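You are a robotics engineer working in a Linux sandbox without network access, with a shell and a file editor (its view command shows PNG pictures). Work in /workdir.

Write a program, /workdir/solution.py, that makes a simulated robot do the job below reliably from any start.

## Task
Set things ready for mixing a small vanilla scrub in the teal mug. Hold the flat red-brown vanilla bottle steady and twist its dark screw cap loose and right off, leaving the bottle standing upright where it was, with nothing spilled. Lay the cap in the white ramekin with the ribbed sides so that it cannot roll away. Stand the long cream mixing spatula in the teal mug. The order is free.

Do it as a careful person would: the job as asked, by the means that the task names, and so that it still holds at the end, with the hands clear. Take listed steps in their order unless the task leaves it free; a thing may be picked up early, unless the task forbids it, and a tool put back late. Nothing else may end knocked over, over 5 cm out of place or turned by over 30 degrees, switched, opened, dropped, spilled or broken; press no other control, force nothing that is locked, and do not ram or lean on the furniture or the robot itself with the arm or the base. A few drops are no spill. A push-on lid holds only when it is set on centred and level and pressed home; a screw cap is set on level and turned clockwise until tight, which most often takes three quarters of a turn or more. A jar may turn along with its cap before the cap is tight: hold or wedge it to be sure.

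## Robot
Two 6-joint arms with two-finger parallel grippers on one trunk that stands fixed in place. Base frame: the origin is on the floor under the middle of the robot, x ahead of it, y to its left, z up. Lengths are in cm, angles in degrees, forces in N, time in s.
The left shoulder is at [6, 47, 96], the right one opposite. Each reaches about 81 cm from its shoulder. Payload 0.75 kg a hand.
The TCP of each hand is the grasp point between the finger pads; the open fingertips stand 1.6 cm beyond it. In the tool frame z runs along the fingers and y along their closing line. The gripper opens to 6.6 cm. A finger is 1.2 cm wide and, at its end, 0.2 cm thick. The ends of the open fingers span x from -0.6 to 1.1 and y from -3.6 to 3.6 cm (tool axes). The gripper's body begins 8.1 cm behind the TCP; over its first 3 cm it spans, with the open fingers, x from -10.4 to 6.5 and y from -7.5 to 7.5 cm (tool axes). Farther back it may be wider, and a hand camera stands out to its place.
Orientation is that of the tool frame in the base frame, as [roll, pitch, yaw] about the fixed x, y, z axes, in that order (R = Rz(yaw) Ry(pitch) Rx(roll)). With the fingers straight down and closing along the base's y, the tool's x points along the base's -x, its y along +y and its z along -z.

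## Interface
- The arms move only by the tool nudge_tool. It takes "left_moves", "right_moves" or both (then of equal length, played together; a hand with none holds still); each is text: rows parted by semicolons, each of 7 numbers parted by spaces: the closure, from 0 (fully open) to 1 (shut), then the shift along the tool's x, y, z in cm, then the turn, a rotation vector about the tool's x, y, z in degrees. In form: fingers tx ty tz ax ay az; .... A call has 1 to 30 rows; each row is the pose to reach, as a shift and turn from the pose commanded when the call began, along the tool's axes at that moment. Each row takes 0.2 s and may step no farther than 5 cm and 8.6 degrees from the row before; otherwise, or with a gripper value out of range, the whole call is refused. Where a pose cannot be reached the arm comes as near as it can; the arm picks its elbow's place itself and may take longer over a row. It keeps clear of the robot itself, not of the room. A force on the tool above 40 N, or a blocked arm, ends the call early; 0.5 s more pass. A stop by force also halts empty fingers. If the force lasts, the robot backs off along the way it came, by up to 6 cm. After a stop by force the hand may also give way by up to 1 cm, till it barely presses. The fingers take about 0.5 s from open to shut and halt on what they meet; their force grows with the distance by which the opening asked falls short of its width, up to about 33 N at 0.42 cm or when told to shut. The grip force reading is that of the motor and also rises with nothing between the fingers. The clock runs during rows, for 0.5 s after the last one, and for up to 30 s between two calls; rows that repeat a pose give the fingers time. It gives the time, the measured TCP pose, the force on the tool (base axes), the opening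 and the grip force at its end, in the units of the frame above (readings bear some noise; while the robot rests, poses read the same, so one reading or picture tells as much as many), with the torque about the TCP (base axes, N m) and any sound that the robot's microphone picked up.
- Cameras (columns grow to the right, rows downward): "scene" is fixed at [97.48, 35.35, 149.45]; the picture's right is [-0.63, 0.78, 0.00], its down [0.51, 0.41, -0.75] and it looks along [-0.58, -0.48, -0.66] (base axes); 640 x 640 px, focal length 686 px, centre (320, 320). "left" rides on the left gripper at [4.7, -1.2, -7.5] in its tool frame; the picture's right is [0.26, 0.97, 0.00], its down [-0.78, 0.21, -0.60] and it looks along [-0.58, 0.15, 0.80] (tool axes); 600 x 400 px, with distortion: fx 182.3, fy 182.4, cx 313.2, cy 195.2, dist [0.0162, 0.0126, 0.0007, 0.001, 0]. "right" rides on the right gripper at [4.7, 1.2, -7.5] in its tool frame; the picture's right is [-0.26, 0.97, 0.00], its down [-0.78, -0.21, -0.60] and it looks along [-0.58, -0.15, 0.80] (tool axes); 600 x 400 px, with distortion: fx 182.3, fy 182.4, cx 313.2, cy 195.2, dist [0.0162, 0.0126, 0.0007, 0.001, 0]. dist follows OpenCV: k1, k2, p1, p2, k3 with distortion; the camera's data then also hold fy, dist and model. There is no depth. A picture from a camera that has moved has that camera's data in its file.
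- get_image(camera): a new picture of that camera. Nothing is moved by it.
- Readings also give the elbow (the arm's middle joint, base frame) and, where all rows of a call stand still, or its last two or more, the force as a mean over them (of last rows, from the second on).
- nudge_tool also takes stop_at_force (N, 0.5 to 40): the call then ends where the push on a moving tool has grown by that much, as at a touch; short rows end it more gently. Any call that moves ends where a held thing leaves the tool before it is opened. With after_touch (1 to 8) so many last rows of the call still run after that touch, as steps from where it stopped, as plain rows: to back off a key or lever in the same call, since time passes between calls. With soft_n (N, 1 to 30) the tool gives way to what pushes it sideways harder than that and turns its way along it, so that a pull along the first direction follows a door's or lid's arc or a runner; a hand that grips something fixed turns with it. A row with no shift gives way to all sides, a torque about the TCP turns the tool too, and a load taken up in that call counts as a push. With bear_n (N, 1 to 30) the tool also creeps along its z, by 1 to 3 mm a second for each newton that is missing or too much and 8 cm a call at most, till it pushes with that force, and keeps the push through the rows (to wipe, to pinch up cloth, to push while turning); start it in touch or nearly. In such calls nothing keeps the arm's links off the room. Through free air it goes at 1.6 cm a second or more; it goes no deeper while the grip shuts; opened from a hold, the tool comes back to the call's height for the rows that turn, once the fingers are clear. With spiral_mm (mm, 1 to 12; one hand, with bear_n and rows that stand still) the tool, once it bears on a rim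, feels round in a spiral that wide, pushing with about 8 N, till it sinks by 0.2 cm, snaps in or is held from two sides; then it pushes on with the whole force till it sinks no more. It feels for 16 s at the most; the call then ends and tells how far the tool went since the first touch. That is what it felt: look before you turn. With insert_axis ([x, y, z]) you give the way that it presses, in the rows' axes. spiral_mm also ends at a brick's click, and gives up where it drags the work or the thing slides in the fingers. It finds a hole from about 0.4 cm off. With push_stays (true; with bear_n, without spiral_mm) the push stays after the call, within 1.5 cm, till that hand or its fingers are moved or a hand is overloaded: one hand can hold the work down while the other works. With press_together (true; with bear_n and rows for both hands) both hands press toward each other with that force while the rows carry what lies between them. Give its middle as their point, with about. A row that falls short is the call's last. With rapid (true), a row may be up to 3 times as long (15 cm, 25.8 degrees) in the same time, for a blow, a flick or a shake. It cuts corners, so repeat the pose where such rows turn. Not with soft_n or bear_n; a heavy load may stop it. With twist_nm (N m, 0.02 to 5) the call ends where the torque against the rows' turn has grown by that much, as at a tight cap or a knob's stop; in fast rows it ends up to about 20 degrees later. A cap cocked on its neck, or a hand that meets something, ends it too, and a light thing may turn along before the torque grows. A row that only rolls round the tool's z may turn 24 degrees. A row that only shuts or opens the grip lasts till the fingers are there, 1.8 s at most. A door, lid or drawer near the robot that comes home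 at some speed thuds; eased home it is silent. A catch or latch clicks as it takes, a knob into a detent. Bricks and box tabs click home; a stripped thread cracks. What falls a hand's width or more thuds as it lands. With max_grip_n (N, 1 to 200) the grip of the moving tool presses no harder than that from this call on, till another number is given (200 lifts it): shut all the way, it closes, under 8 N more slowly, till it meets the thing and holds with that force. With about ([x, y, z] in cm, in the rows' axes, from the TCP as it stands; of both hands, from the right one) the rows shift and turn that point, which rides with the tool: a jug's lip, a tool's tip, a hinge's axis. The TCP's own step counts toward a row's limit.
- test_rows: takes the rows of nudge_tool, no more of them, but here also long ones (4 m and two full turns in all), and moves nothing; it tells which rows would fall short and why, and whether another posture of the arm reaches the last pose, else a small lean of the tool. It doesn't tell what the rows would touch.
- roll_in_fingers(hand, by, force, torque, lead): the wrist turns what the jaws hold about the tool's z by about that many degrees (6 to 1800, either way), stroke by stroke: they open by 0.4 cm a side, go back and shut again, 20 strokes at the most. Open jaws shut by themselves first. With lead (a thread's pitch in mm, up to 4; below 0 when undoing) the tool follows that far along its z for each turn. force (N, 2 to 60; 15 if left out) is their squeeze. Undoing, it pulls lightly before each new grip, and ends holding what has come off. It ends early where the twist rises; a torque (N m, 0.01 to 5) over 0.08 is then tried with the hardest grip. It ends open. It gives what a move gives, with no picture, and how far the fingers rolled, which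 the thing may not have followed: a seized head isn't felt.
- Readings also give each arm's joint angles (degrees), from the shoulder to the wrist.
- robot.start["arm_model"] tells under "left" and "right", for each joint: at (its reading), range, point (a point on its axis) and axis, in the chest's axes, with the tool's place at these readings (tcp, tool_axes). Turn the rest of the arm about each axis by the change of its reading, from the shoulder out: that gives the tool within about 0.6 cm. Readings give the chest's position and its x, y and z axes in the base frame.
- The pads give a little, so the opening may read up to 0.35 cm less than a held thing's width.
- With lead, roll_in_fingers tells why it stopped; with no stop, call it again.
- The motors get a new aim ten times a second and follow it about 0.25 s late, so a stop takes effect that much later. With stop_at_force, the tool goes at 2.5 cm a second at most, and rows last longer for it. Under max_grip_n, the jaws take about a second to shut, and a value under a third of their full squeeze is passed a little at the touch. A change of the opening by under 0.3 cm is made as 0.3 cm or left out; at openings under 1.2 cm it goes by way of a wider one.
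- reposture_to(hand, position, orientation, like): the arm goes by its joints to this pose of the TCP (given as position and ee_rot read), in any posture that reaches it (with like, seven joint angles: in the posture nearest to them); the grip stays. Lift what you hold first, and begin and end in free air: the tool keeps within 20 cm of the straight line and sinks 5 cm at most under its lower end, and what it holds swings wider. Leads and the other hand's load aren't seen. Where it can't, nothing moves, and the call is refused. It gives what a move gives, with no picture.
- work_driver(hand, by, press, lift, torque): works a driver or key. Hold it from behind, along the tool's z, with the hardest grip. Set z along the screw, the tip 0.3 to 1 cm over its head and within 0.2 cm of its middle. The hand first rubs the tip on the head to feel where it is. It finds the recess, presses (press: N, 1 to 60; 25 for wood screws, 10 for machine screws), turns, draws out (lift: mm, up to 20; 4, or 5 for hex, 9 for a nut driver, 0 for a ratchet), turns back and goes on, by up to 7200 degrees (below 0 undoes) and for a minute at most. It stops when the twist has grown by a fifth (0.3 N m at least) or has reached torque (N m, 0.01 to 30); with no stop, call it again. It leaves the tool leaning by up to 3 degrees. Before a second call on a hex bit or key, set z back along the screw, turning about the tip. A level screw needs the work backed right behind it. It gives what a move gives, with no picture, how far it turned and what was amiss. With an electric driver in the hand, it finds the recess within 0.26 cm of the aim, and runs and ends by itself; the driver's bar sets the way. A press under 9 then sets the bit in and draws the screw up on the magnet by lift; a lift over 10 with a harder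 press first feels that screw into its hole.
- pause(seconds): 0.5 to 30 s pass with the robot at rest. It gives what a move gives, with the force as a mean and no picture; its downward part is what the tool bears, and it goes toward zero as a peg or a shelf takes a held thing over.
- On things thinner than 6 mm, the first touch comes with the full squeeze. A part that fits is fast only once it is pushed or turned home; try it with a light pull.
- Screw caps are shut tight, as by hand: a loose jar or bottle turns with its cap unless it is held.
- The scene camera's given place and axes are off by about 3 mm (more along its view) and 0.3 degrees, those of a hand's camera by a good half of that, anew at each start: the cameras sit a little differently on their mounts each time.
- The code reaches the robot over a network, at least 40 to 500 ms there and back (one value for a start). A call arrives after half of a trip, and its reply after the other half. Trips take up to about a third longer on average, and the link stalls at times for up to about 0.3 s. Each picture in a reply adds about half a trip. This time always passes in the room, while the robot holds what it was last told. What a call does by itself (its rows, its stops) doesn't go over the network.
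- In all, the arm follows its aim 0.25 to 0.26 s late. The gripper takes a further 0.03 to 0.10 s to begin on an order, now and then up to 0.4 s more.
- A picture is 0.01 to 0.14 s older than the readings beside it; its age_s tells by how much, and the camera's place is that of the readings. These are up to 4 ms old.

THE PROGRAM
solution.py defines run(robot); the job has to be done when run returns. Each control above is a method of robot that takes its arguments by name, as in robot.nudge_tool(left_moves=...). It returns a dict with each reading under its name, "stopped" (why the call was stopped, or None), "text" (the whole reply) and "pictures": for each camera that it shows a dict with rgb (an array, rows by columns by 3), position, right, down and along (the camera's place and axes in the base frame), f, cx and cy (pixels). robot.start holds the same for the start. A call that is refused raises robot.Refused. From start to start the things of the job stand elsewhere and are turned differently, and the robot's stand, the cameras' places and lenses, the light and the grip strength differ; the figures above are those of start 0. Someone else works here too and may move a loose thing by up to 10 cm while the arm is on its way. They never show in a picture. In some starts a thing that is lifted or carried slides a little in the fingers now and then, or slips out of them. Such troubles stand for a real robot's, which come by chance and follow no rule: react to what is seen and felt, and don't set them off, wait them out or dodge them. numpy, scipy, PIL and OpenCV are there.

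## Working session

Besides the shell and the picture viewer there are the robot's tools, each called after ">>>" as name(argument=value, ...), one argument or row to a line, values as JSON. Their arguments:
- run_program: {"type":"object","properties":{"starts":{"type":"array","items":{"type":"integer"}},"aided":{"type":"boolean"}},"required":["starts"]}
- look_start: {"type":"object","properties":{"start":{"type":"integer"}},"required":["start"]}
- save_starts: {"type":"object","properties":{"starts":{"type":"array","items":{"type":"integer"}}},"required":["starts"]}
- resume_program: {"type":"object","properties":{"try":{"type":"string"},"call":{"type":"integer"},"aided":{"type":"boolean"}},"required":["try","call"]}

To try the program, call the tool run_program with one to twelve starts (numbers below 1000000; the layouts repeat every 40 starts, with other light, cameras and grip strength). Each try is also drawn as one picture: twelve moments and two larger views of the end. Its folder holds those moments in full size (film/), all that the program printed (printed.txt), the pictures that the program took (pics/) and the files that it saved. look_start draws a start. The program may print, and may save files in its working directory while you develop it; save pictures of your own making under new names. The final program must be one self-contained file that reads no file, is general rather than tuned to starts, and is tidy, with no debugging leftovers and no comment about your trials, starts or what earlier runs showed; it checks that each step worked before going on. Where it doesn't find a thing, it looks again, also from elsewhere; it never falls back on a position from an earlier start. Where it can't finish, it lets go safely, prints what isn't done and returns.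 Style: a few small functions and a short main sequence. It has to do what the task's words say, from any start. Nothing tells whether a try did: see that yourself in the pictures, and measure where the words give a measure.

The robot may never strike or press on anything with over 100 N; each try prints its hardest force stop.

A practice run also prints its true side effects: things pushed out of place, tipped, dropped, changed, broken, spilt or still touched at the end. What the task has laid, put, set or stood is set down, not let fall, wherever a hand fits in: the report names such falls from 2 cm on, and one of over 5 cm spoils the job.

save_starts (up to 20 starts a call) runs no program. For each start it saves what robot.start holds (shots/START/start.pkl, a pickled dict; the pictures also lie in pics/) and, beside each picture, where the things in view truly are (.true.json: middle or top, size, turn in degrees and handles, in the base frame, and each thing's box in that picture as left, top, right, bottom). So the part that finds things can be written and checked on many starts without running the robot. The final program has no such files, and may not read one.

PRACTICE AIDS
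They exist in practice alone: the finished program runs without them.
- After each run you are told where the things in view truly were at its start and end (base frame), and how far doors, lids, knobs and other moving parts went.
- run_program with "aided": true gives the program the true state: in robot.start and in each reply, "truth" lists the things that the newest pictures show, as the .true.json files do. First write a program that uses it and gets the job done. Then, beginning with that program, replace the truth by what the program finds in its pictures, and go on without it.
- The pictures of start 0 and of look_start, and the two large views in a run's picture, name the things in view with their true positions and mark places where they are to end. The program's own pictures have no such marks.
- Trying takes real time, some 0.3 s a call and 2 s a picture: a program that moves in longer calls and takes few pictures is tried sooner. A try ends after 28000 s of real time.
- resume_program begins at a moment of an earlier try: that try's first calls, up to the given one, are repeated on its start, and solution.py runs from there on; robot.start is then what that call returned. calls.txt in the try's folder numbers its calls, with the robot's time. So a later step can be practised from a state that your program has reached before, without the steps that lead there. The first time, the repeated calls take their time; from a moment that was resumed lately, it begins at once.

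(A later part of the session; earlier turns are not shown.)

```bash
cd /workdir && cat src/e_bench.py src/f_plan.py
```

```text
# ---------------------------------------------------------------- what is known of the work place

TABLE_TOP = Thing("table", on_table(0, 0, 0, -40))
STAND = Thing("stand", on_table(-12, 0))
REST = np.array([32.0, -8, 98, 0, 90, 0])
VESSELS = {"spatula": "mug", "cap": "ramekin"}
SETTLED = np.array([.1, .1, 0, 0, 0, 1])
LIKELY, PLAIN = .6, .8


class Bench:
    """The two arms, the things of the job and all that is in their way."""

    def __init__(self, robot):
        self.robot = robot
        self.arms = {side: Arm(robot, side) for side in SIDE}
        self.arms["left"].partner, self.arms["right"].partner = self.arms["right"], self.arms["left"]
        self.shapes = {"mug": "mug", "bottle": "capped", "ramekin": "ramekin", "spatula": "spatula"}
        self.things, self.clutter, self.stowed, self.tried = {}, [], set(), set()
        self.handle = self.depth = self.home = self.last_grasp = None
        self.facing, self.unscrewed = np.zeros(3), 0
        self.daring, self.setbacks = 0, collections.Counter()

    def no_way(self, purpose):
        """The trouble of a plan that fails; later plans may pass a little closer by things."""
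        self.daring += .15
        return Trouble(f"no way to {purpose}")

    def cap_is_off(self):
        self.shapes.update(bottle="bottle", cap="cap")
        self.things["bottle"].shape = "bottle"

    def forget(self, *things):
        if "bottle" in self.things:
            self.facing = self.things["bottle"].pose.R[:, 0]
        self.things = {name: thing for name, thing in self.things.items() if thing not in things}

    def free_arms(self):
        return [arm for arm in self.arms.values() if arm.closure < 1]

    def carrying(self, thing):
        return next((arm for arm in self.arms.values() if arm.load is thing), None)

    def standing(self):
        """The things of the job that are on the table."""
        return [thing for thing in self.things.values() if not self.carrying(thing)]

    def obstacles(self):
        things = [*self.standing(), *self.clutter, self.handle, STAND, TABLE_TOP]
        if "spatula" in self.stowed and "mug" in self.things:
            things.append(Thing("any lean", self.things["mug"].pose.moved(11.5 * UP)))
        return [thing for thing in things if thing]

    def round_about(self, thing):
        return [other for other in self.obstacles() if other not in (thing, TABLE_TOP)]

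    def picture(self, camera):
        view = View(camera, self.robot.get_image(camera=camera)["pictures"][camera])
        for arm in self.arms.values():
            if arm.side == camera:
                view.camera = arm.tool() @ forward(arm.side, arm.q)[0].inverse() @ view.camera
                view.hide_fingers(arm.tool(), arm.opening)
            else:
                view.hide_balls(arm.balls())
        return view

    def uncovered(self, view, thing):
        """A view with all that may stand in front of a thing, or be taken for it, hidden."""
        others = [*self.things.values(), *self.clutter]
        far = np.linalg.norm(thing.pose.p - view.camera.p)
        return view.without([other for other in others if other is not thing and (
            thing.shape == "spatula" or np.linalg.norm(other.pose.p - view.camera.p) < far)])

    def look(self, arm, target=None):
        """Find the hand among the things by its camera; a target has to be seen where it is thought to be."""
        view, things = self.picture(arm.side), self.standing()
        before = arm.error, arm.doubt, [thing.pose for thing in things]
        slacks = [SETTLED * (3 if thing is target else 1) for thing in things]
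        arm.calibrate(view, things, slacks)
        view.camera = arm.tool() @ arm.mount
        note('look', arm.side, arm.error, target and target.pose.p)
        if target and missing(self.uncovered(view, target), target):
            arm.error, arm.doubt, poses = before
            for thing, pose in zip(things, poses):
                thing.pose = pose
            raise Trouble(f"the {target.shape} is no longer where it was")
        return view

    def check(self):
        """Make sure by the scene camera that no standing thing has been moved; gives those that it sees."""
        view, confirmed = self.picture("scene"), []
        for thing in self.standing():
            clear, twin = self.uncovered(view, thing), replace(thing)
            align(clear, [twin], [STANDING])
            seen, backed = backing(clear, twin)
            note('check', thing.shape, '%.2f %.2f' % (seen, backed), twin.pose.p - thing.pose.p)
            if seen > .4:
                if backed < .5 or np.linalg.norm(twin.pose.p - thing.pose.p) > 1.2:
                    raise Trouble(f"the {thing.shape} is no longer where it was")
                confirmed.append(thing)
        return confirmed

    def unknown(self):
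        return [name for name in self.shapes if name not in self.things and name not in self.stowed]

    def in_vessel(self, views, name):
        """Tell if a thing that has been carried toward its vessel is seen in it."""
        vessel, shown = self.things.get(VESSELS.get(name)), spatula_in if name == "spatula" else cap_in
        return name in self.tried and vessel and any(shown(self.uncovered(view, vessel), vessel) for view in views)

    def find(self, views):
        """Look for the things whose place is not known, on the table and in their vessels.

        In one view, a thing beside its vessel may seem to be in it. The bottle looks the same from both sides.
        """
        for name in self.unknown():
            others = list(self.things.values()) + ([self.handle, *self.clutter] if name == "cap" else [])
            thing, backed = locate(views, self.shapes[name], others)
            note('find', name, len(views), backed, thing and thing.pose.p)
            if len(views) > 1 and backed < PLAIN and self.in_vessel(views, name):
                self.stowed.add(name)
            elif backed > LIKELY:
                if name == "bottle" and self.facing @ thing.pose.R[:, 0] < 0:
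                    thing.pose = thing.pose.moved(0, 180 * UP)
                self.things[name] = thing

    def tour(self, point, spread=1):
        """Views of a place from each free hand in turn; the arms move on only as more views are asked for."""
        for arm in self.free_arms():
            for shift in np.array([(-4, 0, 0), (4, 9, 0), (4, -9, 0)]):
                self.travel(arm, vantage(arm, point + spread * shift))
                yield self.look(arm)
            yield self.picture("scene")
            self.rest()

    def survey(self, spread):
        """Find the things, the clutter and the table's edge with the scene camera and the free hands' cameras."""
        self.rest()
        self.forget(*self.standing())
        views = [self.picture("scene")]
        self.find(views)
        views += self.tour(np.mean([thing.pose.p for thing in self.standing()] or [on_table(50, 0).p], 0), spread)
        doubtful = [t for t in self.standing() if support([self.uncovered(view, t) for view in views], t) < PLAIN]
        note('doubtful', [t.shape for t in doubtful])
        self.forget(*doubtful)
        self.find(views)
        if self.unknown():
            raise Trouble(f"cannot find the {' or the '.join(self.unknown())}")
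        self.handle, things = handle_of(self.things["mug"], views), self.standing()
        if len(self.free_arms()) == 2:
            votes = table_votes(views, things)
            self.depth = depth_inside(votes >= 2)
            self.clutter = find_clutter(views, things + [self.handle], depth_inside(votes >= 1) > 2)

    def rooms(self, arm, path, opening=None, load=None, leeway=(), gone=None):
        """The least gap round an arm in each posture of a path.

        A load is (shape, pose in the tool). It and the fingers have a leeway toward some things.
        A thing that is gone does not count.
        """
        balls = arm.balls(path, opening).reshape(len(path), -1, 4)
        hand, body = balls[:, :FINGER_BALLS], balls[:, FINGER_BALLS:]
        if load:
            hand = np.concatenate([hand, [bulk_balls(load[0], arm.tool(q) @ load[1]) for q in path]], 1)
        things, partner = [thing for thing in self.obstacles() if thing is not gone], arm.partner.balls()
        leeway = [dict(leeway).get(thing, 0) for thing in things]
        return np.min([(gaps(things, body[..., :3]) - body[..., 3]).min(1),
                       (gaps(things, hand[..., :3], leeway=leeway) - hand[..., 3]).min(1),
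                       [apart(own, partner) for own in balls]], 0) + self.daring

    def travel(self, arm, goal):
        """Swing an arm to a posture by the clearest of some ways."""
        load = arm.load and (arm.load.shape, arm.grasp.pose.inverse())
        least = min(*self.rooms(arm, [arm.q], load=load), 0) - .3
        rises = [np.array([0, rise, 0, 0, 0, 0]) for rise in (0, 10, 20, 35)]
        starts = [arm.q] + (arm.line_to(arm.tool().back(5), 9) or [])
        best = np.inf, None
        for detour, start, first, second in itertools.product(([], [REST]), starts, rises, rises):
            way = [start, start - first, *detour, goal - second, goal]
            legs = [(a, b) for a, b in zip([arm.q] + way, way) if abs(b - a).max() > .5]
            path = [q for a, b in legs for q in np.linspace(a, b, int(abs(b - a) @ [.4, .4, .3, .1, .15, .1]) + 2)]
            cost = .1 * len(path) + len(legs)
            if path and cost < best[0]:
                room = self.rooms(arm, path, load=load)
                cost += 10 * np.exp(-room).sum() if room.min() > least else np.inf
            if cost < best[0]:
                best = cost, legs
        if best[1] is None:
            raise Trouble(f"the {arm.side} arm has no clear way")
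        arm.swing([q for _, q in best[1]])

    def rest(self):
        for arm in self.arms.values():
            if not arm.steadies() and abs(arm.q - REST).max() > 3:
                self.travel(arm, REST)


def vantage(arm, point):
    """A posture high over the table in which the hand points at a place."""
    away = (point - shoulder(arm.side)) * [1, 1, 0]
    for short in range(4, 60, 2):
        where = point - short * away / np.linalg.norm(away) + 30 * UP
        found = arm.postures(Pose(where, aim(bearing(away), np.degrees(np.arctan2(short, 30)))), REST)
        if found and found[0][2] > 40:
            return found[0]
    raise Trouble("no posture to look from")
# ---------------------------------------------------------------- choosing grasps and places

APPROACH, STROKE, LEAST_TURN = 7.0, 50.0, 360.0
ON_TABLE = {TABLE_TOP: 9}
AWKWARD = 45


@dataclass(frozen=True, eq=False)
class Grasp:
    """The tool's pose in a thing's frame, the thing's width there, how far the hand opens, and a cost.

    The hand may then go on to a second pose: to turn the cap, or to draw round a thing that it
    meets askew. Such a thing ends in a square grasp as the fingers shut.
    """
    pose: Pose
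    width: float
    opening: float
    cost: float
    then: Pose = None
    square: "Grasp" = None


def grasp_at(point, heading, tilt, roll, *rest):
    return Grasp(Pose(np.array(point, float), aim(heading, tilt, roll)), *rest)


def body_grasp(heading, tilt, roll, height, short):
    """The bottle by its flat faces or, less firmly, by its narrow sides."""
    faces = heading % 180 == 0
    point = rz(heading) @ [-short * (1.3 if faces else .5), 0, height]
    return grasp_at(point, heading, tilt, roll, *((2.5, 5.5, 0) if faces else (4.6, WIDEST, 12)))


def neck_grasp(heading, tilt, roll, *rest):
    return grasp_at((0, 0, 10.3 - tilt / 120), heading, tilt, roll, 2.2, 4.5, *rest)


def flat_grasp(x, heading, tilt, roll, *rest):
    """A low thing, with the fingertips on the table."""
    tips = np.array([(edge, 0, 1.6) for edge in (-.6, .7)]) @ aim(0, tilt, roll).T
    return grasp_at([x, 0, 0] + rz(heading) @ [-tips[:, 0].mean(), 0, -tips[:, 2].min()], heading, tilt, roll, *rest)


def twist_grasp(heading, tilt, roll):
    grasp = neck_grasp(heading, tilt, roll, tilt / 8)
    return replace(grasp, then=grasp.pose.moved(0, STROKE * UP))


def spatula_grasp(x, heading, tilt, roll):
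    return flat_grasp(x, heading, tilt, roll, 1.2, 3.6, tilt / 15 + 2 * abs(x + 4))


def skew_grasp(x, heading, tilt, roll, skew, draw):
    """The spatula met askew. It is drawn round its blade by some angle or, with none, turns in the fingers."""
    square, pivot = spatula_grasp(x, heading, tilt, roll), np.array([8 if draw else x, 0, 0])
    turn = rz(np.sign(skew) * draw or skew)
    return Grasp(flat_grasp(x, heading + skew, tilt, roll, 0, 0, 0).pose, 1.2, 3.6 + abs(skew) / 40,
                 square.cost + abs(skew) + draw / 3, Pose(pivot - turn @ pivot, turn) @ square.pose, square)


def bearings(step, *tilts):
    """Headings, tilts and rolls of a hand that points down or slants, with its closing line level."""
    return [(heading, tilt, roll) for heading in range(0, 360, step) for tilt in tilts for roll in (0, 180)
            if tilt or not roll]


HOLDS = [body_grasp(heading, tilt, 0, height, 1) for heading in range(0, 360, 90)
         for tilt, height in ((52, 3.6), (60, 4), (68, 4.6), (75, 5.5), (80, 6.1))]
TWISTS = [twist_grasp(*way) for way in bearings(20, 0, 20, 35, 48)]
CARRIES = [body_grasp(*way, 5.5, 0) for way in bearings(90, 0, 25, 50)]
NECK_CARRIES = [neck_grasp(*way, 25) for way in bearings(30, 0, 25, 45, 65)]
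GRASPS = {
    "cap": [flat_grasp(0, *way, 2.1, 4.5, way[1] / 5) for way in bearings(30, 0, 20, 40)],
    "spatula": [spatula_grasp(x, *way) for x in (2, -1, -2.5, -4, -5.5, -7) for way in bearings(180, 0, 20, 30, 40, 55)]}
SKEWS = [skew_grasp(x, *way, skew, draw) for x in (-1, -4, -5.5) for way in bearings(180, 20, 30, 40, 55)
         for skew in (-50, -35, -18, 18, 35, 50) for draw in (0, 15, 25, 36)]
SPATULA_RIM = np.array([(x, side * (.85 + x / 50), 0) for x in np.linspace(-8.6, 8.6, 18) for side in (-1, 1)])


def strain(path):
    """The cost of coming near a stretched elbow, a straight wrist or the end of the shoulder's range."""
    elbow, wrist, lean = path[:, 2].min(), abs(path[:, 4]).min(), path[:, 1].max()
    return np.clip([50 - elbow, 40 - elbow, 28 - wrist, lean - 62], 0, None) ** 2 @ [.05, .3, .1, .4]


def crowding(gap):
    return 60 * np.exp(-1.3 * gap) + 150 * max(.6 - gap, 0) if gap > .2 else np.inf


def stretch(bench, arm, poses, starts=None, **situation):
    """The cost of a run of the tool through poses, and its postures; inf if it cannot be done."""
    paths = [arm.trace(poses, q) for q in (arm.postures(poses[0]) if starts is None else starts)]
    paths = [np.array(path) for path in paths if path and in_range(path, 3) and min(abs(q[4]) for q in path) > 12]
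    if not paths:
        return np.inf, None
    path = min(paths, key=lambda path: strain(path) + .02 * abs(path[:, [3, 5]]).max(0).sum())
    return strain(path) + crowding(bench.rooms(arm, path, **situation).min()), path


def reach(bench, arm, thing, grasp, pose=None):
    """The cost of coming up to a thing, or of leaving it, and the postures on the way."""
    pose = pose or thing.pose
    at = pose @ grasp.pose
    if np.linalg.norm(at.back(HAND).p - shoulder(arm.side)) > UPPER_ARM + FOREARM:
        return np.inf, None
    poses = [at.back(share * APPROACH) for share in (1, .5, 0)]
    if grasp.then:
        poses += at.toward(pose @ grasp.then, (.5, 1)) + [(pose @ grasp.then).moved(4 * UP)]
    cost, path = stretch(bench, arm, poses, opening=grasp.opening, leeway=ON_TABLE, gone=thing)
    if grasp.square and cost < np.inf:
        swept = pose.toward(pose @ grasp.then @ grasp.square.pose.inverse(), np.linspace(.2, 1, 5))
        cost += crowding(gaps(bench.round_about(thing), [step.place(SPATULA_RIM) for step in swept]).min() + .5)
    return cost + grasp.cost + 12 * bench.setbacks[grasp], path


def ranked(options):
    return sorted((option for option in options if option[0] < np.inf), key=lambda option: option[0])


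def cheapest(options, appraise, usual=0):
    """The least total cost and its plan, of options (cost, ...) that appraise turns into (extra cost, plan).

    Options that could only win with less than the usual extra cost are passed over.
    """
    best = np.inf, None
    for cost, *option in ranked(options):
        if cost + usual >= best[0]:
            break
        extra, plan = appraise(*option)
        if cost + extra < best[0]:
            best = cost + extra, plan
    return best


def picks(bench, thing, grasps, pose=None, arms=None):
    """All ways to take a thing as (cost, arm, grasp, postures), the best first."""
    ways = [(arm, grasp, *reach(bench, arm, thing, grasp, pose))
            for arm in arms or bench.free_arms() for grasp in grasps]
    return ranked((cost, arm, grasp, path) for arm, grasp, cost, path in ways)


def sites(bench, thing, turns, spacing):
    """Other free places on the table for a thing as (cost of the way there, pose)."""
    cells = GRID[::spacing, ::spacing][bench.depth[::spacing, ::spacing] > 3]
    others, found = bench.round_about(thing), []
    for turn in turns:
        axes = rz(bearing(thing.pose.R[:, 0]) + turn)
        points = cells[:, None] + bulk_balls(thing.shape, Pose(np.zeros(3), axes))[:, :3]
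        depth = ndimage.map_coordinates(bench.depth, np.moveaxis(points - GRID[0, 0], -1, 0)[:2], order=1)
        free = (depth.min(1) > 3) & (gaps(others, points, True).min(1) > 3)
        found += [(np.linalg.norm((cell - thing.pose.p)[:2]) + abs(turn) / 12, Pose(cell, axes)) for cell in cells[free]]
    return [site for site in found if site[0] > 2.5]


def low_carry(bench, arm, thing, grasp, q, goal):
    """The cost of carrying a thing straight to a goal and leaving it, and the least height that does for it."""
    leaving = reach(bench, arm, thing, grasp, goal)[0] - grasp.cost
    offset = thing.pose.offset_to(goal)
    shares = np.linspace(0, 1, int(max(np.linalg.norm(offset[:3]) / 3, np.linalg.norm(offset[3:]) / 15)) + 2)
    for lift in (1.5, 6.5, 12) if leaving < np.inf else ():
        poses = [pose.moved(lift * UP) @ grasp.pose for pose in thing.pose.toward(goal, shares)]
        cost = stretch(bench, arm, poses + [goal @ grasp.pose], [q], opening=grasp.width, gone=thing,
                       leeway=ON_TABLE, load=(thing.shape, grasp.pose.inverse()))[0]
        if cost < np.inf:
            return (cost + leaving) / 2 + 5 * (lift - 1.5), lift
    return np.inf, None


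def bottle_picks(bench, bottle):
    """The best ways to take the bottle for carrying; a loosened cap is no hold."""
    loosened = bench.unscrewed and bottle.shape == "capped"
    return picks(bench, bottle, CARRIES + ([] if loosened else NECK_CARRIES))


def carrier(bench, thing, options, goal):
    """Of some ways to take a thing, the best for carrying it to a goal."""
    return cheapest(options, lambda arm, grasp, path: (
        low_carry(bench, arm, thing, grasp, path[-1], goal)[0], (arm, grasp)))


def twister(twists, holder, holder_balls, margin=0):
    """Of some ways to turn the cap, the best for the other hand beside the holding one."""
    def appraise(arm, grasp, path):
        swept = arm.balls(np.r_[path, (path[1:] + path[:-1]) / 2], grasp.opening)
        return crowding(apart(swept, holder_balls) - margin), (arm, grasp, path)
    return cheapest([twist for twist in twists if twist[1] is not holder], appraise)


def plan_uncapping(bench, bottle):
    """Who takes the bottle how, where to, and if that hand can go on to hold it for the twist."""
    holds, carries = picks(bench, bottle, HOLDS), bottle_picks(bench, bottle)[:8]

    @functools.cache
    def twists_at(x, y):
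        return picks(bench, bottle, TWISTS, on_table(x, y))

    def appraise(site):
        def team(holder, grasp, path):
            cost = twister(twists_at(*site.p[:2]), holder, holder.balls(path[-1], grasp.width), .3)[0]
            if site is bottle.pose or cost == np.inf:
                return cost, (holder, grasp, site, True)
            same = [(cost / 2, *way) for cost, *way in holds if way[0] is holder and way[1] is grasp]
            extra, way = carrier(bench, bottle, same, site)
            if extra > 40:
                extra, way = min((extra, way), carrier(bench, bottle, [(40 + c / 2, *w) for c, *w in carries], site),
                                 key=lambda option: option[0])
            return cost + extra, way and (*way, site, way[1] is grasp)
        return cheapest(picks(bench, bottle, HOLDS, site), team)

    elsewhere = [(35 + 3 * cost, site) for cost, site in sites(bench, bottle, range(-60, 91, 30), 3)]
    cost, plan = cheapest([(0, bottle.pose), *elsewhere], appraise, 30)
    note('plan_uncapping %.1f' % cost, plan and (plan[0].side, plan[1].width, np.degrees(np.arccos(-plan[1].pose.R[2, 2])).round(), bottle.pose.offset_to(plan[2])[[0, 1, 5]].round(), plan[3]))
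    if not plan:
        raise bench.no_way("hold the bottle and turn its cap")
    return plan


def in_mug(mug, grasp):
    """Tool poses, with their costs, in which the spatula's blade is on the mug's floor."""
    for heading, lean in itertools.product(range(0, 360, 20), (-24, -10, 10, 24)):
        axes = rz(heading) @ ry(90 - lean)
        tip = mug.pose.p + rz(heading) @ [lean / 17, 0, 1.1]
        yield 6 - abs(lean) / 4, Pose(tip - axes @ [8.7, 0, .2], axes) @ grasp


def in_ramekin(ramekin, grasp):
    """Tool poses, with their costs, in which the cap is just over the ramekin's floor."""
    cap = grasp.inverse()
    for way, (beyond, height) in itertools.product(bearings(30, 0, 20, 35, 48), ((0, 2.3), (1.2, 2.3), (1.2, 3.1))):
        axes, middle = aim(*way), ramekin.pose.p + rz(way[0]) @ [beyond, 0, height]
        slant = np.degrees(np.arccos(min(abs((axes @ cap.R)[2, 2]), 1)))
        yield slant / 5 + 2 * beyond + 10 * (height - 2.3), Pose(middle - axes @ cap.place([0, 0, .75]), axes)


def stowing(bench, arm, thing, grasp):
    """The cost of lowering a held thing into its vessel and leaving it; the tool's goal and the posture over it."""
    vessel, goals = bench.things[VESSELS[thing.shape]], in_mug if thing.shape == "spatula" else in_ramekin
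    rise = SHAPES[vessel.shape].bulk[3] + 1

    def appraise(at):
        poses = [at.moved(share * rise * UP) for share in (1, .5, 0)]
        poses += [at.back(APPROACH / 2), at.back(APPROACH)] if thing.shape == "spatula" else []
        cost, path = stretch(bench, arm, poses, opening=2.8, leeway={**ON_TABLE, vessel: .6}, gone=thing)
        return cost, cost < np.inf and (at, path[0])
    return cheapest(goals(vessel, grasp), appraise)


def relay(bench, thing, options):
    """Of some ways to hold a thing, one for laying it where a hand can take it on to its vessel, and that place.

    The thing may be rolled a little to one side as it is let go.
    """
    onward = []
    for arm in bench.arms.values():
        costs = {grasp: stowing(bench, arm, thing, grasp.pose)[0] for grasp in GRASPS[thing.shape] if grasp.cost < 9}
        after_regrasp = min(costs.values()) + 2 * AWKWARD
        onward += [(min(costs.get(grasp, np.inf), after_regrasp), arm, grasp) for grasp in GRASPS[thing.shape]]

    def appraise(site):
        second = cheapest(onward, lambda arm, grasp: (reach(bench, arm, thing, grasp, site)[0], None))[0]
        ways = [(cost + abs(roll) / 2, arm, grasp, site @ Pose(abs(roll) / 80 * UP, spin([roll, 0., 0.])))
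                for cost, arm, grasp, _ in options for roll in (0, -22, 22) if second < np.inf]
        first, plan = cheapest(ways, lambda arm, grasp, pose: (
            reach(bench, arm, thing, grasp.square or grasp, pose)[0], (arm, grasp, pose)))
        return first + second, plan
    return cheapest([(2 * cost, site) for cost, site in sites(bench, thing, range(-180, 180, 30), 4)], appraise)


def stowing_picks(bench, thing):
    """The ways to take the cap or the spatula; askew only where no square way is easy."""
    found = picks(bench, thing, GRASPS[thing.shape])
    if thing.shape == "spatula" and not (found and found[0][0] < 25):
        return ranked(found + picks(bench, thing, SKEWS))
    return found


def plan_stowing(bench, thing):
    """The cost of bringing a thing to its vessel, straight or by a relay, and who takes it how."""
    here = stowing_picks(bench, thing)
    cost, plan = cheapest(here, lambda arm, grasp, _: (
        stowing(bench, arm, thing, (grasp.square or grasp).pose)[0], (arm, grasp, None)))
    if here and cost > here[0][0] + AWKWARD:
        extra, other = relay(bench, thing, here[:10])
        cost, plan = (extra, other) if extra < cost else (cost, plan)
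    note('plan_stowing %.1f' % cost, thing.shape, plan and (plan[0].side, plan[1].pose.p[0].round(), np.degrees(np.arccos(-plan[1].pose.R[2, 2])).round(), plan[1].square and (bearing(plan[1].pose.R[:, 1]).round() % 180 - 90, np.linalg.norm(plan[1].then.p - plan[1].pose.p).round()), plan[2] and thing.pose.offset_to(plan[2])[[0, 1, 5]].round()))
    return cost, plan and plan[:2]


def plan_making_way(bench, thing, to_beat):
    """Who takes the bottle how and where to, if a thing is then brought to its vessel for less than some cost."""
    bottle, trial = bench.things["bottle"], copy.copy(bench)
    carries = bottle_picks(bench, bottle)[:8]

    def cost_with(**stand_in):
        trial.things = {name: other for name, other in bench.things.items() if other is not bottle} | stand_in
        return plan_stowing(trial, thing)[0]

    def appraise(site):
        cost, way = carrier(bench, bottle, carries, site)
        return (cost + cost_with(bottle=Thing(bottle.shape, site)), (*way, site)) if way else (np.inf, None)

    least = cost_with() + 20
    places = [(AWKWARD + 3 * cost, site) for cost, site in sites(bench, bottle, [0], 4)]
    cost, plan = cheapest([place for place in places if place[0] + least < to_beat], appraise, least)
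    note('plan_making_way', least, cost, plan and bottle.pose.offset_to(plan[2]))
    return plan if cost < to_beat else None
```

```bash
cd /workdir && cat src/g_steps.py
```

```text
# ---------------------------------------------------------------- handling things

BACKWARD = ((APPROACH, .3), (0, APPROACH), (4, 4), (4, .3), (0, 3))
UPWARD = ((3.5, 6), (0, APPROACH), (4, 4), (APPROACH, .3), (0, 3))


def come_up(bench, arm, grasp, path):
    bench.last_grasp = grasp
    arm.grip(grasp.opening)
    bench.travel(arm, path[0])


def touch_down(arm, pose):
    """Lower the fingertips to a pose and on, till the table holds them back."""
    with contextlib.suppress(Stopped):
        for depth in (.6, 1, 1.4):
            arm.glide(pose.moved(-depth * UP), .4)
            note('touch', depth, arm.tool().p[2] - pose.p[2], _P.log[-1][2][arm.side + '_contact_force'])
            if arm.tool().p[2] - pose.p[2] + depth > .3:
                return


def draw_along(arm, goal):
    """Slide the fingertips over the table to a pose; a stop by force takes the push off them."""
    for _ in range(2):
        with contextlib.suppress(Stopped):
            arm.glide(goal.moved((arm.tool().p - goal.p) * UP), .4)
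            return touch_down(arm, arm.tool().moved(.25 * UP))
    raise Trouble(f"the {arm.side} hand sticks on the table")


def take(bench, arm, thing, grasp):
    """Shut the fingers on a thing, having looked on the way that it is still there."""
    come_up(bench, arm, grasp, reach(bench, arm, thing, grasp)[1])
    bench.check()
    flat = grasp.pose.p[2] < 2.5
    for back, within in ((APPROACH / 2, .4), (.5 * flat, .15)):
        bench.look(arm, thing)
        arm.settle((thing.pose @ grasp.pose).back(back), within=within)
    bench.look(arm, thing)
    if flat:
        touch_down(arm, thing.pose @ grasp.pose)
        if grasp.then:
            draw_along(arm, thing.pose @ grasp.then)
    else:
        arm.settle(thing.pose @ grasp.pose)
    note('at', (thing.pose @ grasp.pose).offset_to(arm.tool()))
    arm.grip(0)
    note('took', thing.shape, arm.opening, (thing.pose @ grasp.pose).offset_to(arm.tool()), tr())
    if abs(arm.opening - grasp.width) > .75:
        raise Trouble(f"the {arm.side} hand missed the {thing.shape}")
    arm.load, arm.grasp = thing, replace(grasp.square or grasp, width=arm.opening)


def still_held(arm):
    if arm.opening < .6:
        raise Trouble(f"the {arm.load.shape} slipped out of the {arm.side} hand")


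def lift(arm, height, pace=1.5):
    """Raise a hand by up to some height, as far as its arm reaches without being stretched."""
    for rise in np.arange(height, .9, -1):
        path = arm.line_to(arm.tool().moved(rise * UP), pace)
        if path and (rise <= 3 or path[-1][2] > min(arm.q[2], 40)):
            return arm.follow(path)


def set_down(arm, goal):
    """Lower what a hand holds till the table bears it or the fingertips; the fingers stay shut."""
    at = goal @ arm.grasp.pose
    lowest = max(-.3, TABLE - .1 - at.place(FINGER)[:, 2].min())
    with contextlib.suppress(Stopped):
        for height in lowest + np.array([1.5, .7, 0]):
            before = arm.tool().p[2] - at.p[2]
            arm.glide(at.moved(height * UP), .4)
            if arm.tool().p[2] - at.p[2] > max(height + .6, before - .3):
                break
    note('set', goal.offset_to(arm.load.pose), arm.opening, tr())
    arm.relax()
    still_held(arm)
    arm.load.pose = on_table(*arm.load.pose.p[:2], bearing(arm.load.pose.R[:, 0]))
    arm.load, arm.grasp = None, replace(arm.grasp, pose=arm.load.pose.inverse() @ arm.tool())


def let_go(bench, arm, opening, retreats=BACKWARD):
    """Open a hand and draw it away on a straight line: the first clear one of some (back, up) steps."""
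    arm.load = None
    arm.relax()
    arm.grip(opening)
    ways = []
    for rank, (back, rise) in enumerate(retreats):
        goal = arm.tool().back(back).moved(rise * UP)
        if path := arm.line_to(goal, 1):
            ways.append((.8 * rank + 7 * np.exp(-bench.rooms(arm, path, leeway=ON_TABLE)).mean(), goal))
    if not ways:
        raise Trouble(f"the {arm.side} hand cannot draw back")
    note('let_go', np.array([w[0] for w in ways]))
    arm.glide(ranked(ways)[0][1])


def swung(bench, arm):
    """Check on a held thing, and tell if it now hangs otherwise in the fingers than was thought."""
    still_held(arm)
    if arm.load.shape != "spatula":
        return False
    pose = hanging([bench.picture(camera) for camera in ("scene", *SIDE)], arm.load, arm.tool())
    if pose:
        arm.load.pose = pose
        arm.grasp = replace(arm.grasp, pose=pose.inverse() @ arm.tool(), square=arm.grasp.square or arm.grasp)
    return bool(pose)


def lay_aside(bench, arm, site=None):
    """Lay a flat thing on a site, or on any free one, with its drooping end first."""
    thing, level = arm.load, arm.grasp.square or arm.grasp
    places = [(0, site)] if site else sites(bench, thing, range(-180, 180, 30), 4)

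    def appraise(place):
        cost, path = reach(bench, arm, thing, level, place)
        hangs, lies = (bulk_balls(thing.shape, place @ level.pose @ g.pose.inverse())[:, :3] for g in (arm.grasp, level))
        above = (place @ level.pose).moved((lies - hangs)[hangs[:, 2].argmin()] + 3 * UP)
        found = arm.postures(above, path[-1]) if cost < np.inf else []
        return (cost, (place, found[0])) if found else (np.inf, None)

    plan = cheapest(places, appraise)[1]
    if not plan:
        raise bench.no_way(f"lay the {thing.shape} down")
    bench.travel(arm, plan[1])
    arm.grasp = level
    set_down(arm, plan[0])
    let_go(bench, arm, level.opening)
    bench.rest()


def watch(bench, arm, vessel):
    """Make sure that a vessel is still in its place, by the first camera that has it in sight."""
    seen = vessel in bench.check()
    if not seen and arm.partner in bench.free_arms():
        seen = in_sight(bench.uncovered(bench.look(arm.partner, vessel), vessel), vessel)
    bench.look(arm, None if seen else vessel)


def stow(bench, arm, at, over):
    """Carry a held thing over its vessel and, if it still hangs as planned, lower it in and leave it."""
    name = arm.load.shape
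    vessel = bench.things[VESSELS[name]]
    within = at.moved(-vessel.pose.p)
    bench.tried.add(name)
    bench.travel(arm, over)
    if swung(bench, arm):
        return
    for height, pace in ((SHAPES[vessel.shape].bulk[3], 1.5), (2, 1)):
        watch(bench, arm, vessel)
        arm.settle(within.moved(vessel.pose.p + height * UP), pace, within=.25)
    bench.check()
    bench.look(arm)
    arm.glide(within.moved(vessel.pose.p), .4)
    note('stow', within.moved(vessel.pose.p).offset_to(arm.tool()), tr())
    still_held(arm)
    let_go(bench, arm, arm.grasp.width + (1.6 if name == "spatula" else .6), UPWARD)
    arm.grip(WIDEST)
    del bench.things[name]
    bench.stowed.add(name)
    views = [bench.look(arm)]
    bench.rest()
    views.append(bench.picture("scene"))
    if not bench.in_vessel(itertools.chain(views, bench.tour(vessel.pose.p)), name):
        bench.stowed.remove(name)
        raise Trouble(f"the {name} is not seen in the {vessel.shape}")
    bench.rest()


def put_in(bench, name):
    """Bring a thing into its vessel, by way of the table and the other hand if need be."""
    for _ in range(7):
        if name in bench.stowed:
            return
        thing = bench.things[name]
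        arm = bench.carrying(thing)
        if not arm:
            cost, plan = plan_stowing(bench, thing)
            if cost > 3 * AWKWARD and (way := plan_making_way(bench, thing, cost)):
                move_bottle(bench, *way)
                continue
            if not plan:
                break
            arm, grasp = plan
            take(bench, arm, thing, grasp)
            lift(arm, 12)
        swung(bench, arm)
        cost, plan = stowing(bench, arm, thing, arm.grasp.pose)
        extra, detour = relay(bench, thing, [(0, arm, arm.grasp, None)]) if cost > AWKWARD else (np.inf, None)
        note('put_in %.1f %.1f' % (cost, extra), detour and detour[-1].p)
        if plan and cost <= extra:
            stow(bench, arm, *plan)
        else:
            lay_aside(bench, arm, detour and detour[-1])
    raise bench.no_way(f"bring the {name} to the {VESSELS[name]}")


# ---------------------------------------------------------------- the bottle

def carry_low(bench, arm, goal):
    """Move the upright bottle to another place, close over the table."""
    height = low_carry(bench, arm, arm.load, arm.grasp, arm.q, goal)[1]
    if not height:
        raise bench.no_way("carry the bottle")
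    arm.settle(arm.tool().moved(height * UP), .5, within=.4)
    still_held(arm)
    arm.glide((goal @ arm.grasp.pose).moved(height * UP), .8)
    still_held(arm)
    set_down(arm, goal)


def move_bottle(bench, arm, grasp, site, keep_hold=False):
    """Take the bottle and stand it on a site, which may be its own."""
    bottle = bench.things["bottle"]
    stays = site is bottle.pose
    take(bench, arm, bottle, grasp)
    bench.home = bench.home or bottle.pose
    if not stays:
        carry_low(bench, arm, site)
    arm.load = None
    if not keep_hold:
        let_go(bench, arm, grasp.opening)
        bench.rest()


def hold_bottle(bench, bottle):
    """Take hold of the bottle where it stands or, if the hands cannot both work there, close by."""
    for _ in range(3):
        holder, grasp, site, ready = plan_uncapping(bench, bottle)
        move_bottle(bench, holder, grasp, site, ready)
        if ready:
            return holder
    raise bench.no_way("hold the bottle and turn its cap")


def press_down(holder, bottle):
    """Keep the held bottle on the table, so that it cannot tilt in the fingers."""
    holder.glide((bottle.pose @ holder.grasp.pose).moved(-.6 * UP), .3)


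def bottle_level(bench, holder):
    """The height of the held bottle's foot, wherever it has slid in the fingers."""
    bottle = Thing("bottle", holder.tool() @ holder.grasp.pose.inverse())
    return bottle.pose.p[2] + foot_height(bench.picture(holder.side), bottle)


def gives_way(bench, arm):
    """Pull lightly at the cap, and tell if it rises without the bottle; if not, stand that on the table again."""
    holder, start = arm.partner, arm.tool()
    before = start.p[2] - bottle_level(bench, holder)
    with contextlib.suppress(Stopped):
        arm.glide(start.moved(1.4 * UP), .35)
    parted = arm.tool().p[2] - bottle_level(bench, holder) - before
    note('pull %.2f' % parted, 'level %.2f' % (start.p[2] - before), arm.tool().p - start.p, arm.opening, tr())
    if parted > .55:
        return True
    for hand in (arm, holder):
        hand.relax()
    holder.grip(holder.opening + .8)
    arm.glide(start, .4)
    holder.grip(0)
    return False


def twist_off(bench, arm, bottle, grasp):
    """Turn the cap stroke by stroke till it comes away in the fingers."""
    holder = arm.partner
    for _ in range(24):
        drift = (holder.tool().p - bottle.pose.place(holder.grasp.pose.p)) * [1, 1, 0]
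        start = Pose(bottle.pose.p + drift + (grasp.pose.p[2] + min(bench.unscrewed / 1200, .3)) * UP, grasp.pose.R)
        arm.settle(start, 2.5, within=.2)
        arm.grip(0)
        note('stroke', bench.unscrewed, arm.opening, start.offset_to(arm.tool())[:3], tr())
        if bench.unscrewed > LEAST_TURN and 1.4 < arm.opening < BARE_NECK:
            bench.cap_is_off()
        if not BARE_NECK <= arm.opening < 2.55:
            raise Trouble(f"the {arm.side} hand missed the cap")
        arm.glide(arm.tool().moved(0, STROKE * UP), 2.5)
        bench.unscrewed += STROKE
        note('turned', start.offset_to(arm.tool())[:3], (bottle.pose @ holder.grasp.pose).offset_to(holder.tool())[:3], tr())
        if bench.unscrewed > LEAST_TURN and gives_way(bench, arm):
            return
        arm.grip(3.8)
        if bench.unscrewed > LEAST_TURN:
            press_down(holder, bottle)
    raise Trouble("the cap does not come off")


def uncap(bench):
    bottle = bench.things["bottle"]
    if bottle.shape != "capped":
        return
    holder = hold_bottle(bench, bottle)
    press_down(holder, bottle)
    twists = picks(bench, bottle, TWISTS, on_table(*bottle.pose.p[:2]), [holder.partner])
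    plan = twister(twists, holder, holder.balls())[1]
    if not plan:
        raise bench.no_way("turn the cap")
    arm, grasp, path = plan
    come_up(bench, arm, grasp, path)
    for back in (APPROACH / 2, 1.5):
        bench.look(arm)
        arm.settle((on_table(*bottle.pose.p[:2]) @ grasp.pose).back(back), within=.3)
    bench.look(arm)
    twist_off(bench, arm, bottle, grasp)
    cap = Thing("cap", Pose(arm.tool().p - (grasp.pose.p[2] - CAP_SEAT) * UP, np.eye(3)))
    held = replace(grasp, pose=cap.pose.inverse() @ arm.tool(), then=None)
    lift(arm, 2.5, .5)
    if arm.opening < BARE_NECK:
        raise Trouble(f"the cap slipped out of the {arm.side} hand")
    arm.load, arm.grasp, bench.things["cap"] = cap, held, cap
    bench.cap_is_off()
    beside = gaps([bench.things["ramekin"]], holder.balls()[:, :3]).min() < 5
    if beside or stowing(bench, arm, cap, held.pose)[0] > AWKWARD:
        bench.rest()
        release_bottle(bench)


def out_of_place(bench):
    offset = bench.things["bottle"].pose.offset_to(bench.home) if bench.home else np.zeros(6)
    return np.linalg.norm(offset / [1, 1, 1, 9, 9, 9]) > 2


def release_bottle(bench):
    """Let the holding hand go of the bottle: where the bottle was found, if that hand gets there."""
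    bottle = bench.things["bottle"]
    for arm in filter(Arm.steadies, bench.arms.values()):
        if out_of_place(bench) and low_carry(bench, arm, bottle, arm.grasp, arm.q, bench.home)[1]:
            arm.load = bottle
            carry_low(bench, arm, bench.home)
        let_go(bench, arm, arm.grasp.opening)
    bench.rest()


def put_back(bench):
    """Leave the bottle standing where it was found."""
    bottle = bench.things["bottle"]
    release_bottle(bench)
    if out_of_place(bench):
        plan = carrier(bench, bottle, bottle_picks(bench, bottle) + picks(bench, bottle, HOLDS), bench.home)[1]
        if not plan:
            raise bench.no_way("put the bottle back")
        move_bottle(bench, *plan, bench.home)


# ---------------------------------------------------------------- the job

ATTEMPTS = 8


def back_off(bench):
    """After a trouble: free the hands of all but a safely held cap or spatula, and raise them."""
    bench.setbacks[bench.last_grasp] += 1
    for arm in sorted(bench.arms.values(), key=lambda arm: -arm.tool().p[2]):
        with contextlib.suppress(Trouble, bench.robot.Refused):
            if arm.load:
                arm.grip(0)
            if arm.load and arm.opening < .6:
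                bench.forget(arm.load)
                arm.load = None
            if arm.load and arm.load.shape in VESSELS:
                lift(arm, np.clip(TABLE + 27 - arm.tool().p[2], 0, 12))
            elif arm.tool().p[2] < TABLE + 20:
                if arm.load:
                    set_down(arm, on_table(*arm.load.pose.p[:2], bearing(arm.load.pose.R[:, 0])))
                let_go(bench, arm, max(arm.opening + 1.5, 3.6))
            if not arm.load:
                arm.grip(WIDEST)


def give_up(bench):
    """Lay down what the hands still hold, put the bottle back, and say what is not done."""
    for arm in bench.arms.values():
        with contextlib.suppress(Trouble, bench.robot.Refused):
            if arm.load:
                lay_aside(bench, arm)
    with contextlib.suppress(Trouble, bench.robot.Refused):
        if "bottle" in bench.things:
            put_back(bench)
    undone = [f"the {name} is not in the {vessel}" for name, vessel in VESSELS.items() if name not in bench.stowed]
    print("Not done:", "; ".join(undone) or "the bottle may not be back in its place")


def run(robot):
    bench = Bench(robot)
    for attempt in range(ATTEMPTS):
        try:
            bench.survey(spread=1 + attempt % 3 / 2)
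            if "cap" not in bench.stowed:
                uncap(bench)
                put_in(bench, "cap")
                put_back(bench)
            put_in(bench, "spatula")
            put_back(bench)
            bench.check()
            return print("Done.")
        except (Trouble, robot.Refused) as trouble:
            print(f"Trouble: {trouble}")
            note('TROUBLE', trouble)
            back_off(bench)
    give_up(bench)
```

```bash
cd /workdir/dev && cat ed.py p1.py snap.py t3.py lib.py wrap.py; cat p2.py; ls ../shots | head -100 | tr '\n' ' '
```

```text
def sub(f,a,b,new):
    f='/workdir/src/'+f;s=open(f).read();i=s.index(a);j=s.index(b,i) if b else len(s)
    open(f,'w').write(s[:i]+new+s[j:])
def rep(f,a,b):
    f='/workdir/src/'+f;s=open(f).read();assert a in s,(f,a);open(f,'w').write(s.replace(a,b))
from lib import *
import lib
tilt=lambda g:np.degrees(np.arccos(-g.pose.R[2,2]))
for i in (map(int,sys.argv[1:]) if len(sys.argv)>1 else range(40)):
    b=true_bench(i);T=b.things;t=time.time();out=[]
    lib.note=lambda *a:out.append(a[0])
    try:
        h,g,site,ready=plan_uncapping(b,T['bottle']);out.append('%s w%.1f t%.0f %s %s'%(h.side[0],g.width,tilt(g),T['bottle'].pose.offset_to(site)[[0,1,5]].round().astype(int).tolist(),ready))
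        if ready:
            c0,p=reach(b,h,T['bottle'],g,site);hb=h.balls(p[-1],g.width)
            c,(a,tg,path)=twister(picks(b,T['bottle'],TWISTS,on_table(*site.p[:2])),h,hb)
            out.append('hold %.0f q3 %.0f q5 %.0f | twist %.0f t%.0f q3 %.0f q5 %.0f gap %.1f'%(c0,p[:,2].min(),abs(p[:,4]).min(),c,tilt(tg),path[:,2].min(),abs(path[:,4]).min(),apart(a.balls(path,4.5),hb)))
            cap=Thing('cap',site);out.append('cap %.0f'%stowing(b,a,cap,Pose(-9*UP,np.eye(3))@tg.pose)[0])
    except Trouble as e: pass
    print(i,*out,'| %.0fs'%(time.time()-t),flush=True)
from lib import *
import lib,functools
@functools.lru_cache(2)
def run_data(r):
    rn=glob.glob('/workdir/runs/'+r.replace('_','_start',1) if 'start' not in r else '/workdir/runs/'+r)[0]
    return pickle.load(open(rn+'/log.pkl','rb')),pickle.load(open(rn+'/snaps.pkl','rb'))
def runs(*pre): return [p.split('/')[-1] for x in pre for p in sorted(glob.glob('/workdir/runs/'+x+'*'))]
def bench_at(r,k):
    L,S=run_data(r);k0=max(j for j in S if j<=k);s=S[k0];b=Bench(R0(L[0][2]));T=lambda t:t and Thing(t[0],Pose(t[1],t[2]))
    b.things={n:T(t) for n,t in s['things'].items()};b.stowed=set(s['stowed']);b.clutter=[T(t) for t in s['clutter']]
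    b.handle,b.depth,b.shapes,b.tried=T(s['handle']),s['depth'],dict(s['shapes']),set(s['tried'])
    for h,a in b.arms.items():
        d=s['arms'][h];a.error,a.doubt,a.q,a.opening,a.closure,a.command=(d[n] for n in('error','doubt','q','opening','closure','command'))
        a.load=b.things.get(d['load']);a.grasp=d['grasp'] and Grasp(Pose(*d['grasp'][:2]),*d['grasp'][2:],0)
    class R:
        j=k0
        def get_image(s,camera):
            while not(L[s.j][0]=='get_image' and L[s.j][1]['camera']==camera): s.j+=1
            return L[s.j][2]
    b.robot=R();return b,s
def truth_at(r,k):
    L,S=run_data(r)
    return {t['name']:t for t in next(o['truth'] for n,_,o in L[k::-1] if 'truth' in o)}
from snap import *
import lib
keep=lib.note
for r,end in (('028_83',278),('028_83',321),('027_67',233),('027_73',224),('027_74',217),('027_77',266),('027_70',146),('028_109',267),('028_119',218)):
    L,S=run_data(r);ks=[k for k in sorted(S) if k<=end][-9:];views=[]
    lib.note=lambda *a:None
    for k in ks:
        b,s=bench_at(r,k);cam=L[k][1]['camera']
        views.append(b.picture(cam) if cam=='scene' else b.look(b.arms[cam]))
    T=truth_at(r,end);o=[]
    for n in ('cap',):
        others=[t for m,t in b.things.items() if m!=n]+([b.handle]+b.clutter if n=='cap' else [])
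        for vs in (views[:1],views):
            th,bk=locate(vs,n,others);o.append('%s %.2f %s'%(n,bk,th and th.pose.p[:2].round()))
    print(r,end,o,'true',T.get('mixing spatula',{}).get('centre'),T.get('vanilla cap',{}).get('centre'),flush=True)
import glob,sys,pickle,json,time
for f in sorted(glob.glob('/workdir/src/[a-y]_*.py')): exec(compile(open(f).read(),f,'exec'))
sys.path.insert(0,'/workdir/dev')
from truth import truth,start
from mont import mont
np.set_printoptions(precision=2,suppress=True,linewidth=200)
def q6(o,h): return np.delete(o[h+'_joint angles'],2)
def true_things(T):
    if isinstance(T,list): T={t['name']:t for t in T}
    D={}
    for k,n,sh in [('bottle','vanilla extract bottle','capped'),('mug','mug','mug'),('ramekin','ramekin','ramekin'),('spatula','mixing spatula','spatula')]:
        if n not in T: continue
        t=T[n];c=np.array(t['centre'][:2])
        if k=='mug': c=c-1.87*rz(t['yaw'])[:2,0]
        D[k]=Thing(sh,on_table(*c,t['yaw']))
    return D
def read_pose(o,h): return Pose(np.array(o[h+'_position']),Rotation.from_euler('xyz',o[h+'_ee_rot'],degrees=True).as_matrix())
def mkview(o,name):
    v=View(name,o['pictures'][name])
    for h in SIDE:
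        if h==name: v.hide_fingers(read_pose(o,h),o[h+'_grip_width'])
        else: v.hide_balls(arm_balls(h,*forward(h,q6(o,h)),o[h+'_grip_width']))
    return v
def draw(v,things,scale=1,mask=True):
    im=cv2.resize(v.rgb[...,::-1].astype(np.uint8),None,fx=scale,fy=scale,interpolation=cv2.INTER_CUBIC)
    if mask:
        cs,_=cv2.findContours(cv2.resize(v.hidden,None,fx=scale,fy=scale),cv2.RETR_LIST,cv2.CHAIN_APPROX_SIMPLE);cv2.drawContours(im,cs,-1,(255,100,0),1)
    for t in things:
        P,N=outline(v,t,90)
        for u in v.project(t.pose.place(P)): cv2.circle(im,tuple(int(x) for x in np.rint((u+.5)*scale-.5)),0 if scale<2 else 1,(0,0,255),-1)
    return im
def note(*a): print(*a,flush=True)
def true_clutter(i):
    T=truth(i);e=T['eucalyptus oil bottle'];a=e['yaw']+70;o=np.array([*e['centre'][:2],0])
    tf=lambda x,y:(o+rz(a)@[x-51.5,y-12.5,0])[:2]
    C=[Thing(s,on_table(*tf(x,y))) for s,x,y in[('vial',51.5,12.5),('jar',55.5,0),('jar',63,11.5),('vial',60,-11.5),('vial',63.5,-18.5),('jar',75.5,-2.6)]]
    L=(GRID-o)@rz(a)+[51.5,12.5,0]
    return C,np.minimum(L[...,0]-20.5,20-L[...,1]).clip(0)
class R0:
    def __init__(s,st): s.start=st
def true_bench(i):
    b=Bench(R0(start(i)));b.things=true_things(truth(i));b.clutter,b.depth=true_clutter(i);m=b.things['mug'].pose
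    b.handle=Thing('handle',Pose(m.p+5.7*m.R[:,0],m.R))
    for a in b.arms.values(): a.q=REST.copy()
    return b


import sys, pickle as _pickle, traceback as _tb, time as _time
_run = run
class _Dog(BaseException): pass
class _Proxy:
    def __init__(s, robot):
        s._r = robot; s.start = robot.start; s.Refused = robot.Refused; s.log = [('start', {}, robot.start)]
    def __getattr__(s, name):
        f = getattr(s._r, name)
        def g(**k):
            _flush()
            try: o = f(**k)
            except s.Refused as e:
                s.log.append((name, k, {'refused': str(e)})); note('REFUSED', name, e); raise
            s.log.append((name, k, o))
            if o.get('stopped'): note('STOPPED', name, o['stopped'])
            return o
        return g
_P = None
def note(*a):
    with open('notes.txt', 'a') as f: print('[%d]' % (len(_P.log) - 1), *a, file=f)
def run(robot):
    global _P
    np.set_printoptions(precision=2, suppress=True, linewidth=200)
    _P = _Proxy(robot); t = _time.process_time()
    import signal
    def _dog(*a): raise _Dog()
    signal.signal(signal.SIGPROF, _dog); signal.setitimer(signal.ITIMER_PROF, 420, 5)
    signal.signal(signal.SIGALRM, _dog); signal.setitimer(signal.ITIMER_REAL, 1800, 5)
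    try: _run(_P)
    except (Exception, _Dog): note(_tb.format_exc()); print(_tb.format_exc()[-500:])
    finally:
        signal.setitimer(signal.ITIMER_PROF, 0); signal.setitimer(signal.ITIMER_REAL, 0)
        _flush()
        note('cpu %.0f' % (_time.process_time() - t))
        _pickle.dump(_P.log, open('log.pkl', 'wb')); _pickle.dump(_snaps, open('snaps.pkl', 'wb'))
def _overlay(v, things, tag):
    im = v.rgb[..., ::-1].astype(np.uint8).copy()
    cs, _ = cv2.findContours(v.hidden, cv2.RETR_LIST, cv2.CHAIN_APPROX_SIMPLE); cv2.drawContours(im, cs, -1, (255, 100, 0), 1)
    for t in things:
        try:
            for u in v.project(t.pose.place(outline(v, t, 90)[0])): cv2.circle(im, tuple(int(x) for x in np.rint(u)), 0, (0, 0, 255), -1)
        except Exception: pass
    cv2.imwrite('ov_%03d_%s.jpg' % (tag, v.name), im, [cv2.IMWRITE_JPEG_QUALITY, 95])
_picture = Bench.picture
_pending = []
def _flush():
    for b, v, tag in _pending: _overlay(v, list(b.things.values()) + b.clutter, tag)
    _pending.clear()
def _pic(s, camera):
    v = _picture(s, camera); _snap(s); _pending.append((s, v, len(_P.log) - 1)); return v
Bench.picture = _pic
def tr():
    for n, k, o in _P.log[::-1]:
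        if 'truth' in o:
            T = {t['name']: t for t in o['truth']}
            return ' '.join('%s %s %s' % (n[8:11], T[n].get('centre'), T[n].get('yaw')) for n in ('vanilla extract bottle', 'vanilla cap', 'mixing spatula') if n in T)
    return ''
_snaps = {}
def _snap(b):
    T = lambda t: t and (t.shape, t.pose.p.copy(), t.pose.R.copy())
    f = sys._getframe(2); tg = f.f_locals.get('target')
    _snaps[len(_P.log) - 1] = dict(
        who=f.f_code.co_name, target=next((n for n, t in b.things.items() if t is tg), None), things={n: T(t) for n, t in b.things.items()},
        stowed=list(b.stowed), clutter=[T(t) for t in b.clutter], handle=T(b.handle), depth=b.depth, shapes=dict(b.shapes), tried=set(b.tried),
        arms={s: dict(error=a.error, doubt=a.doubt, q=a.q, opening=a.opening, closure=a.closure, command=a.command, load=next((n for n, t in b.things.items() if t is a.load), None),
                      grasp=a.grasp and (a.grasp.pose.p, a.grasp.pose.R, a.grasp.width, a.grasp.opening)) for s, a in b.arms.items()})
from lib import *
for i in map(int,sys.argv[1:]):
    b=true_bench(i);t=time.time();print(i,end=' ')
    try: plan_stowing(b,b.things["spatula"]) or plan_making_way(b,b.things["spatula"])
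    except Trouble: pass
0 1 10 11 12 13 14 15 16 17 18 19 2 20 21 22 23 24 25 26 27 28 29 3 30 31 32 33 34 35 36 37 38 39 4 5 6 7 8 9 
```

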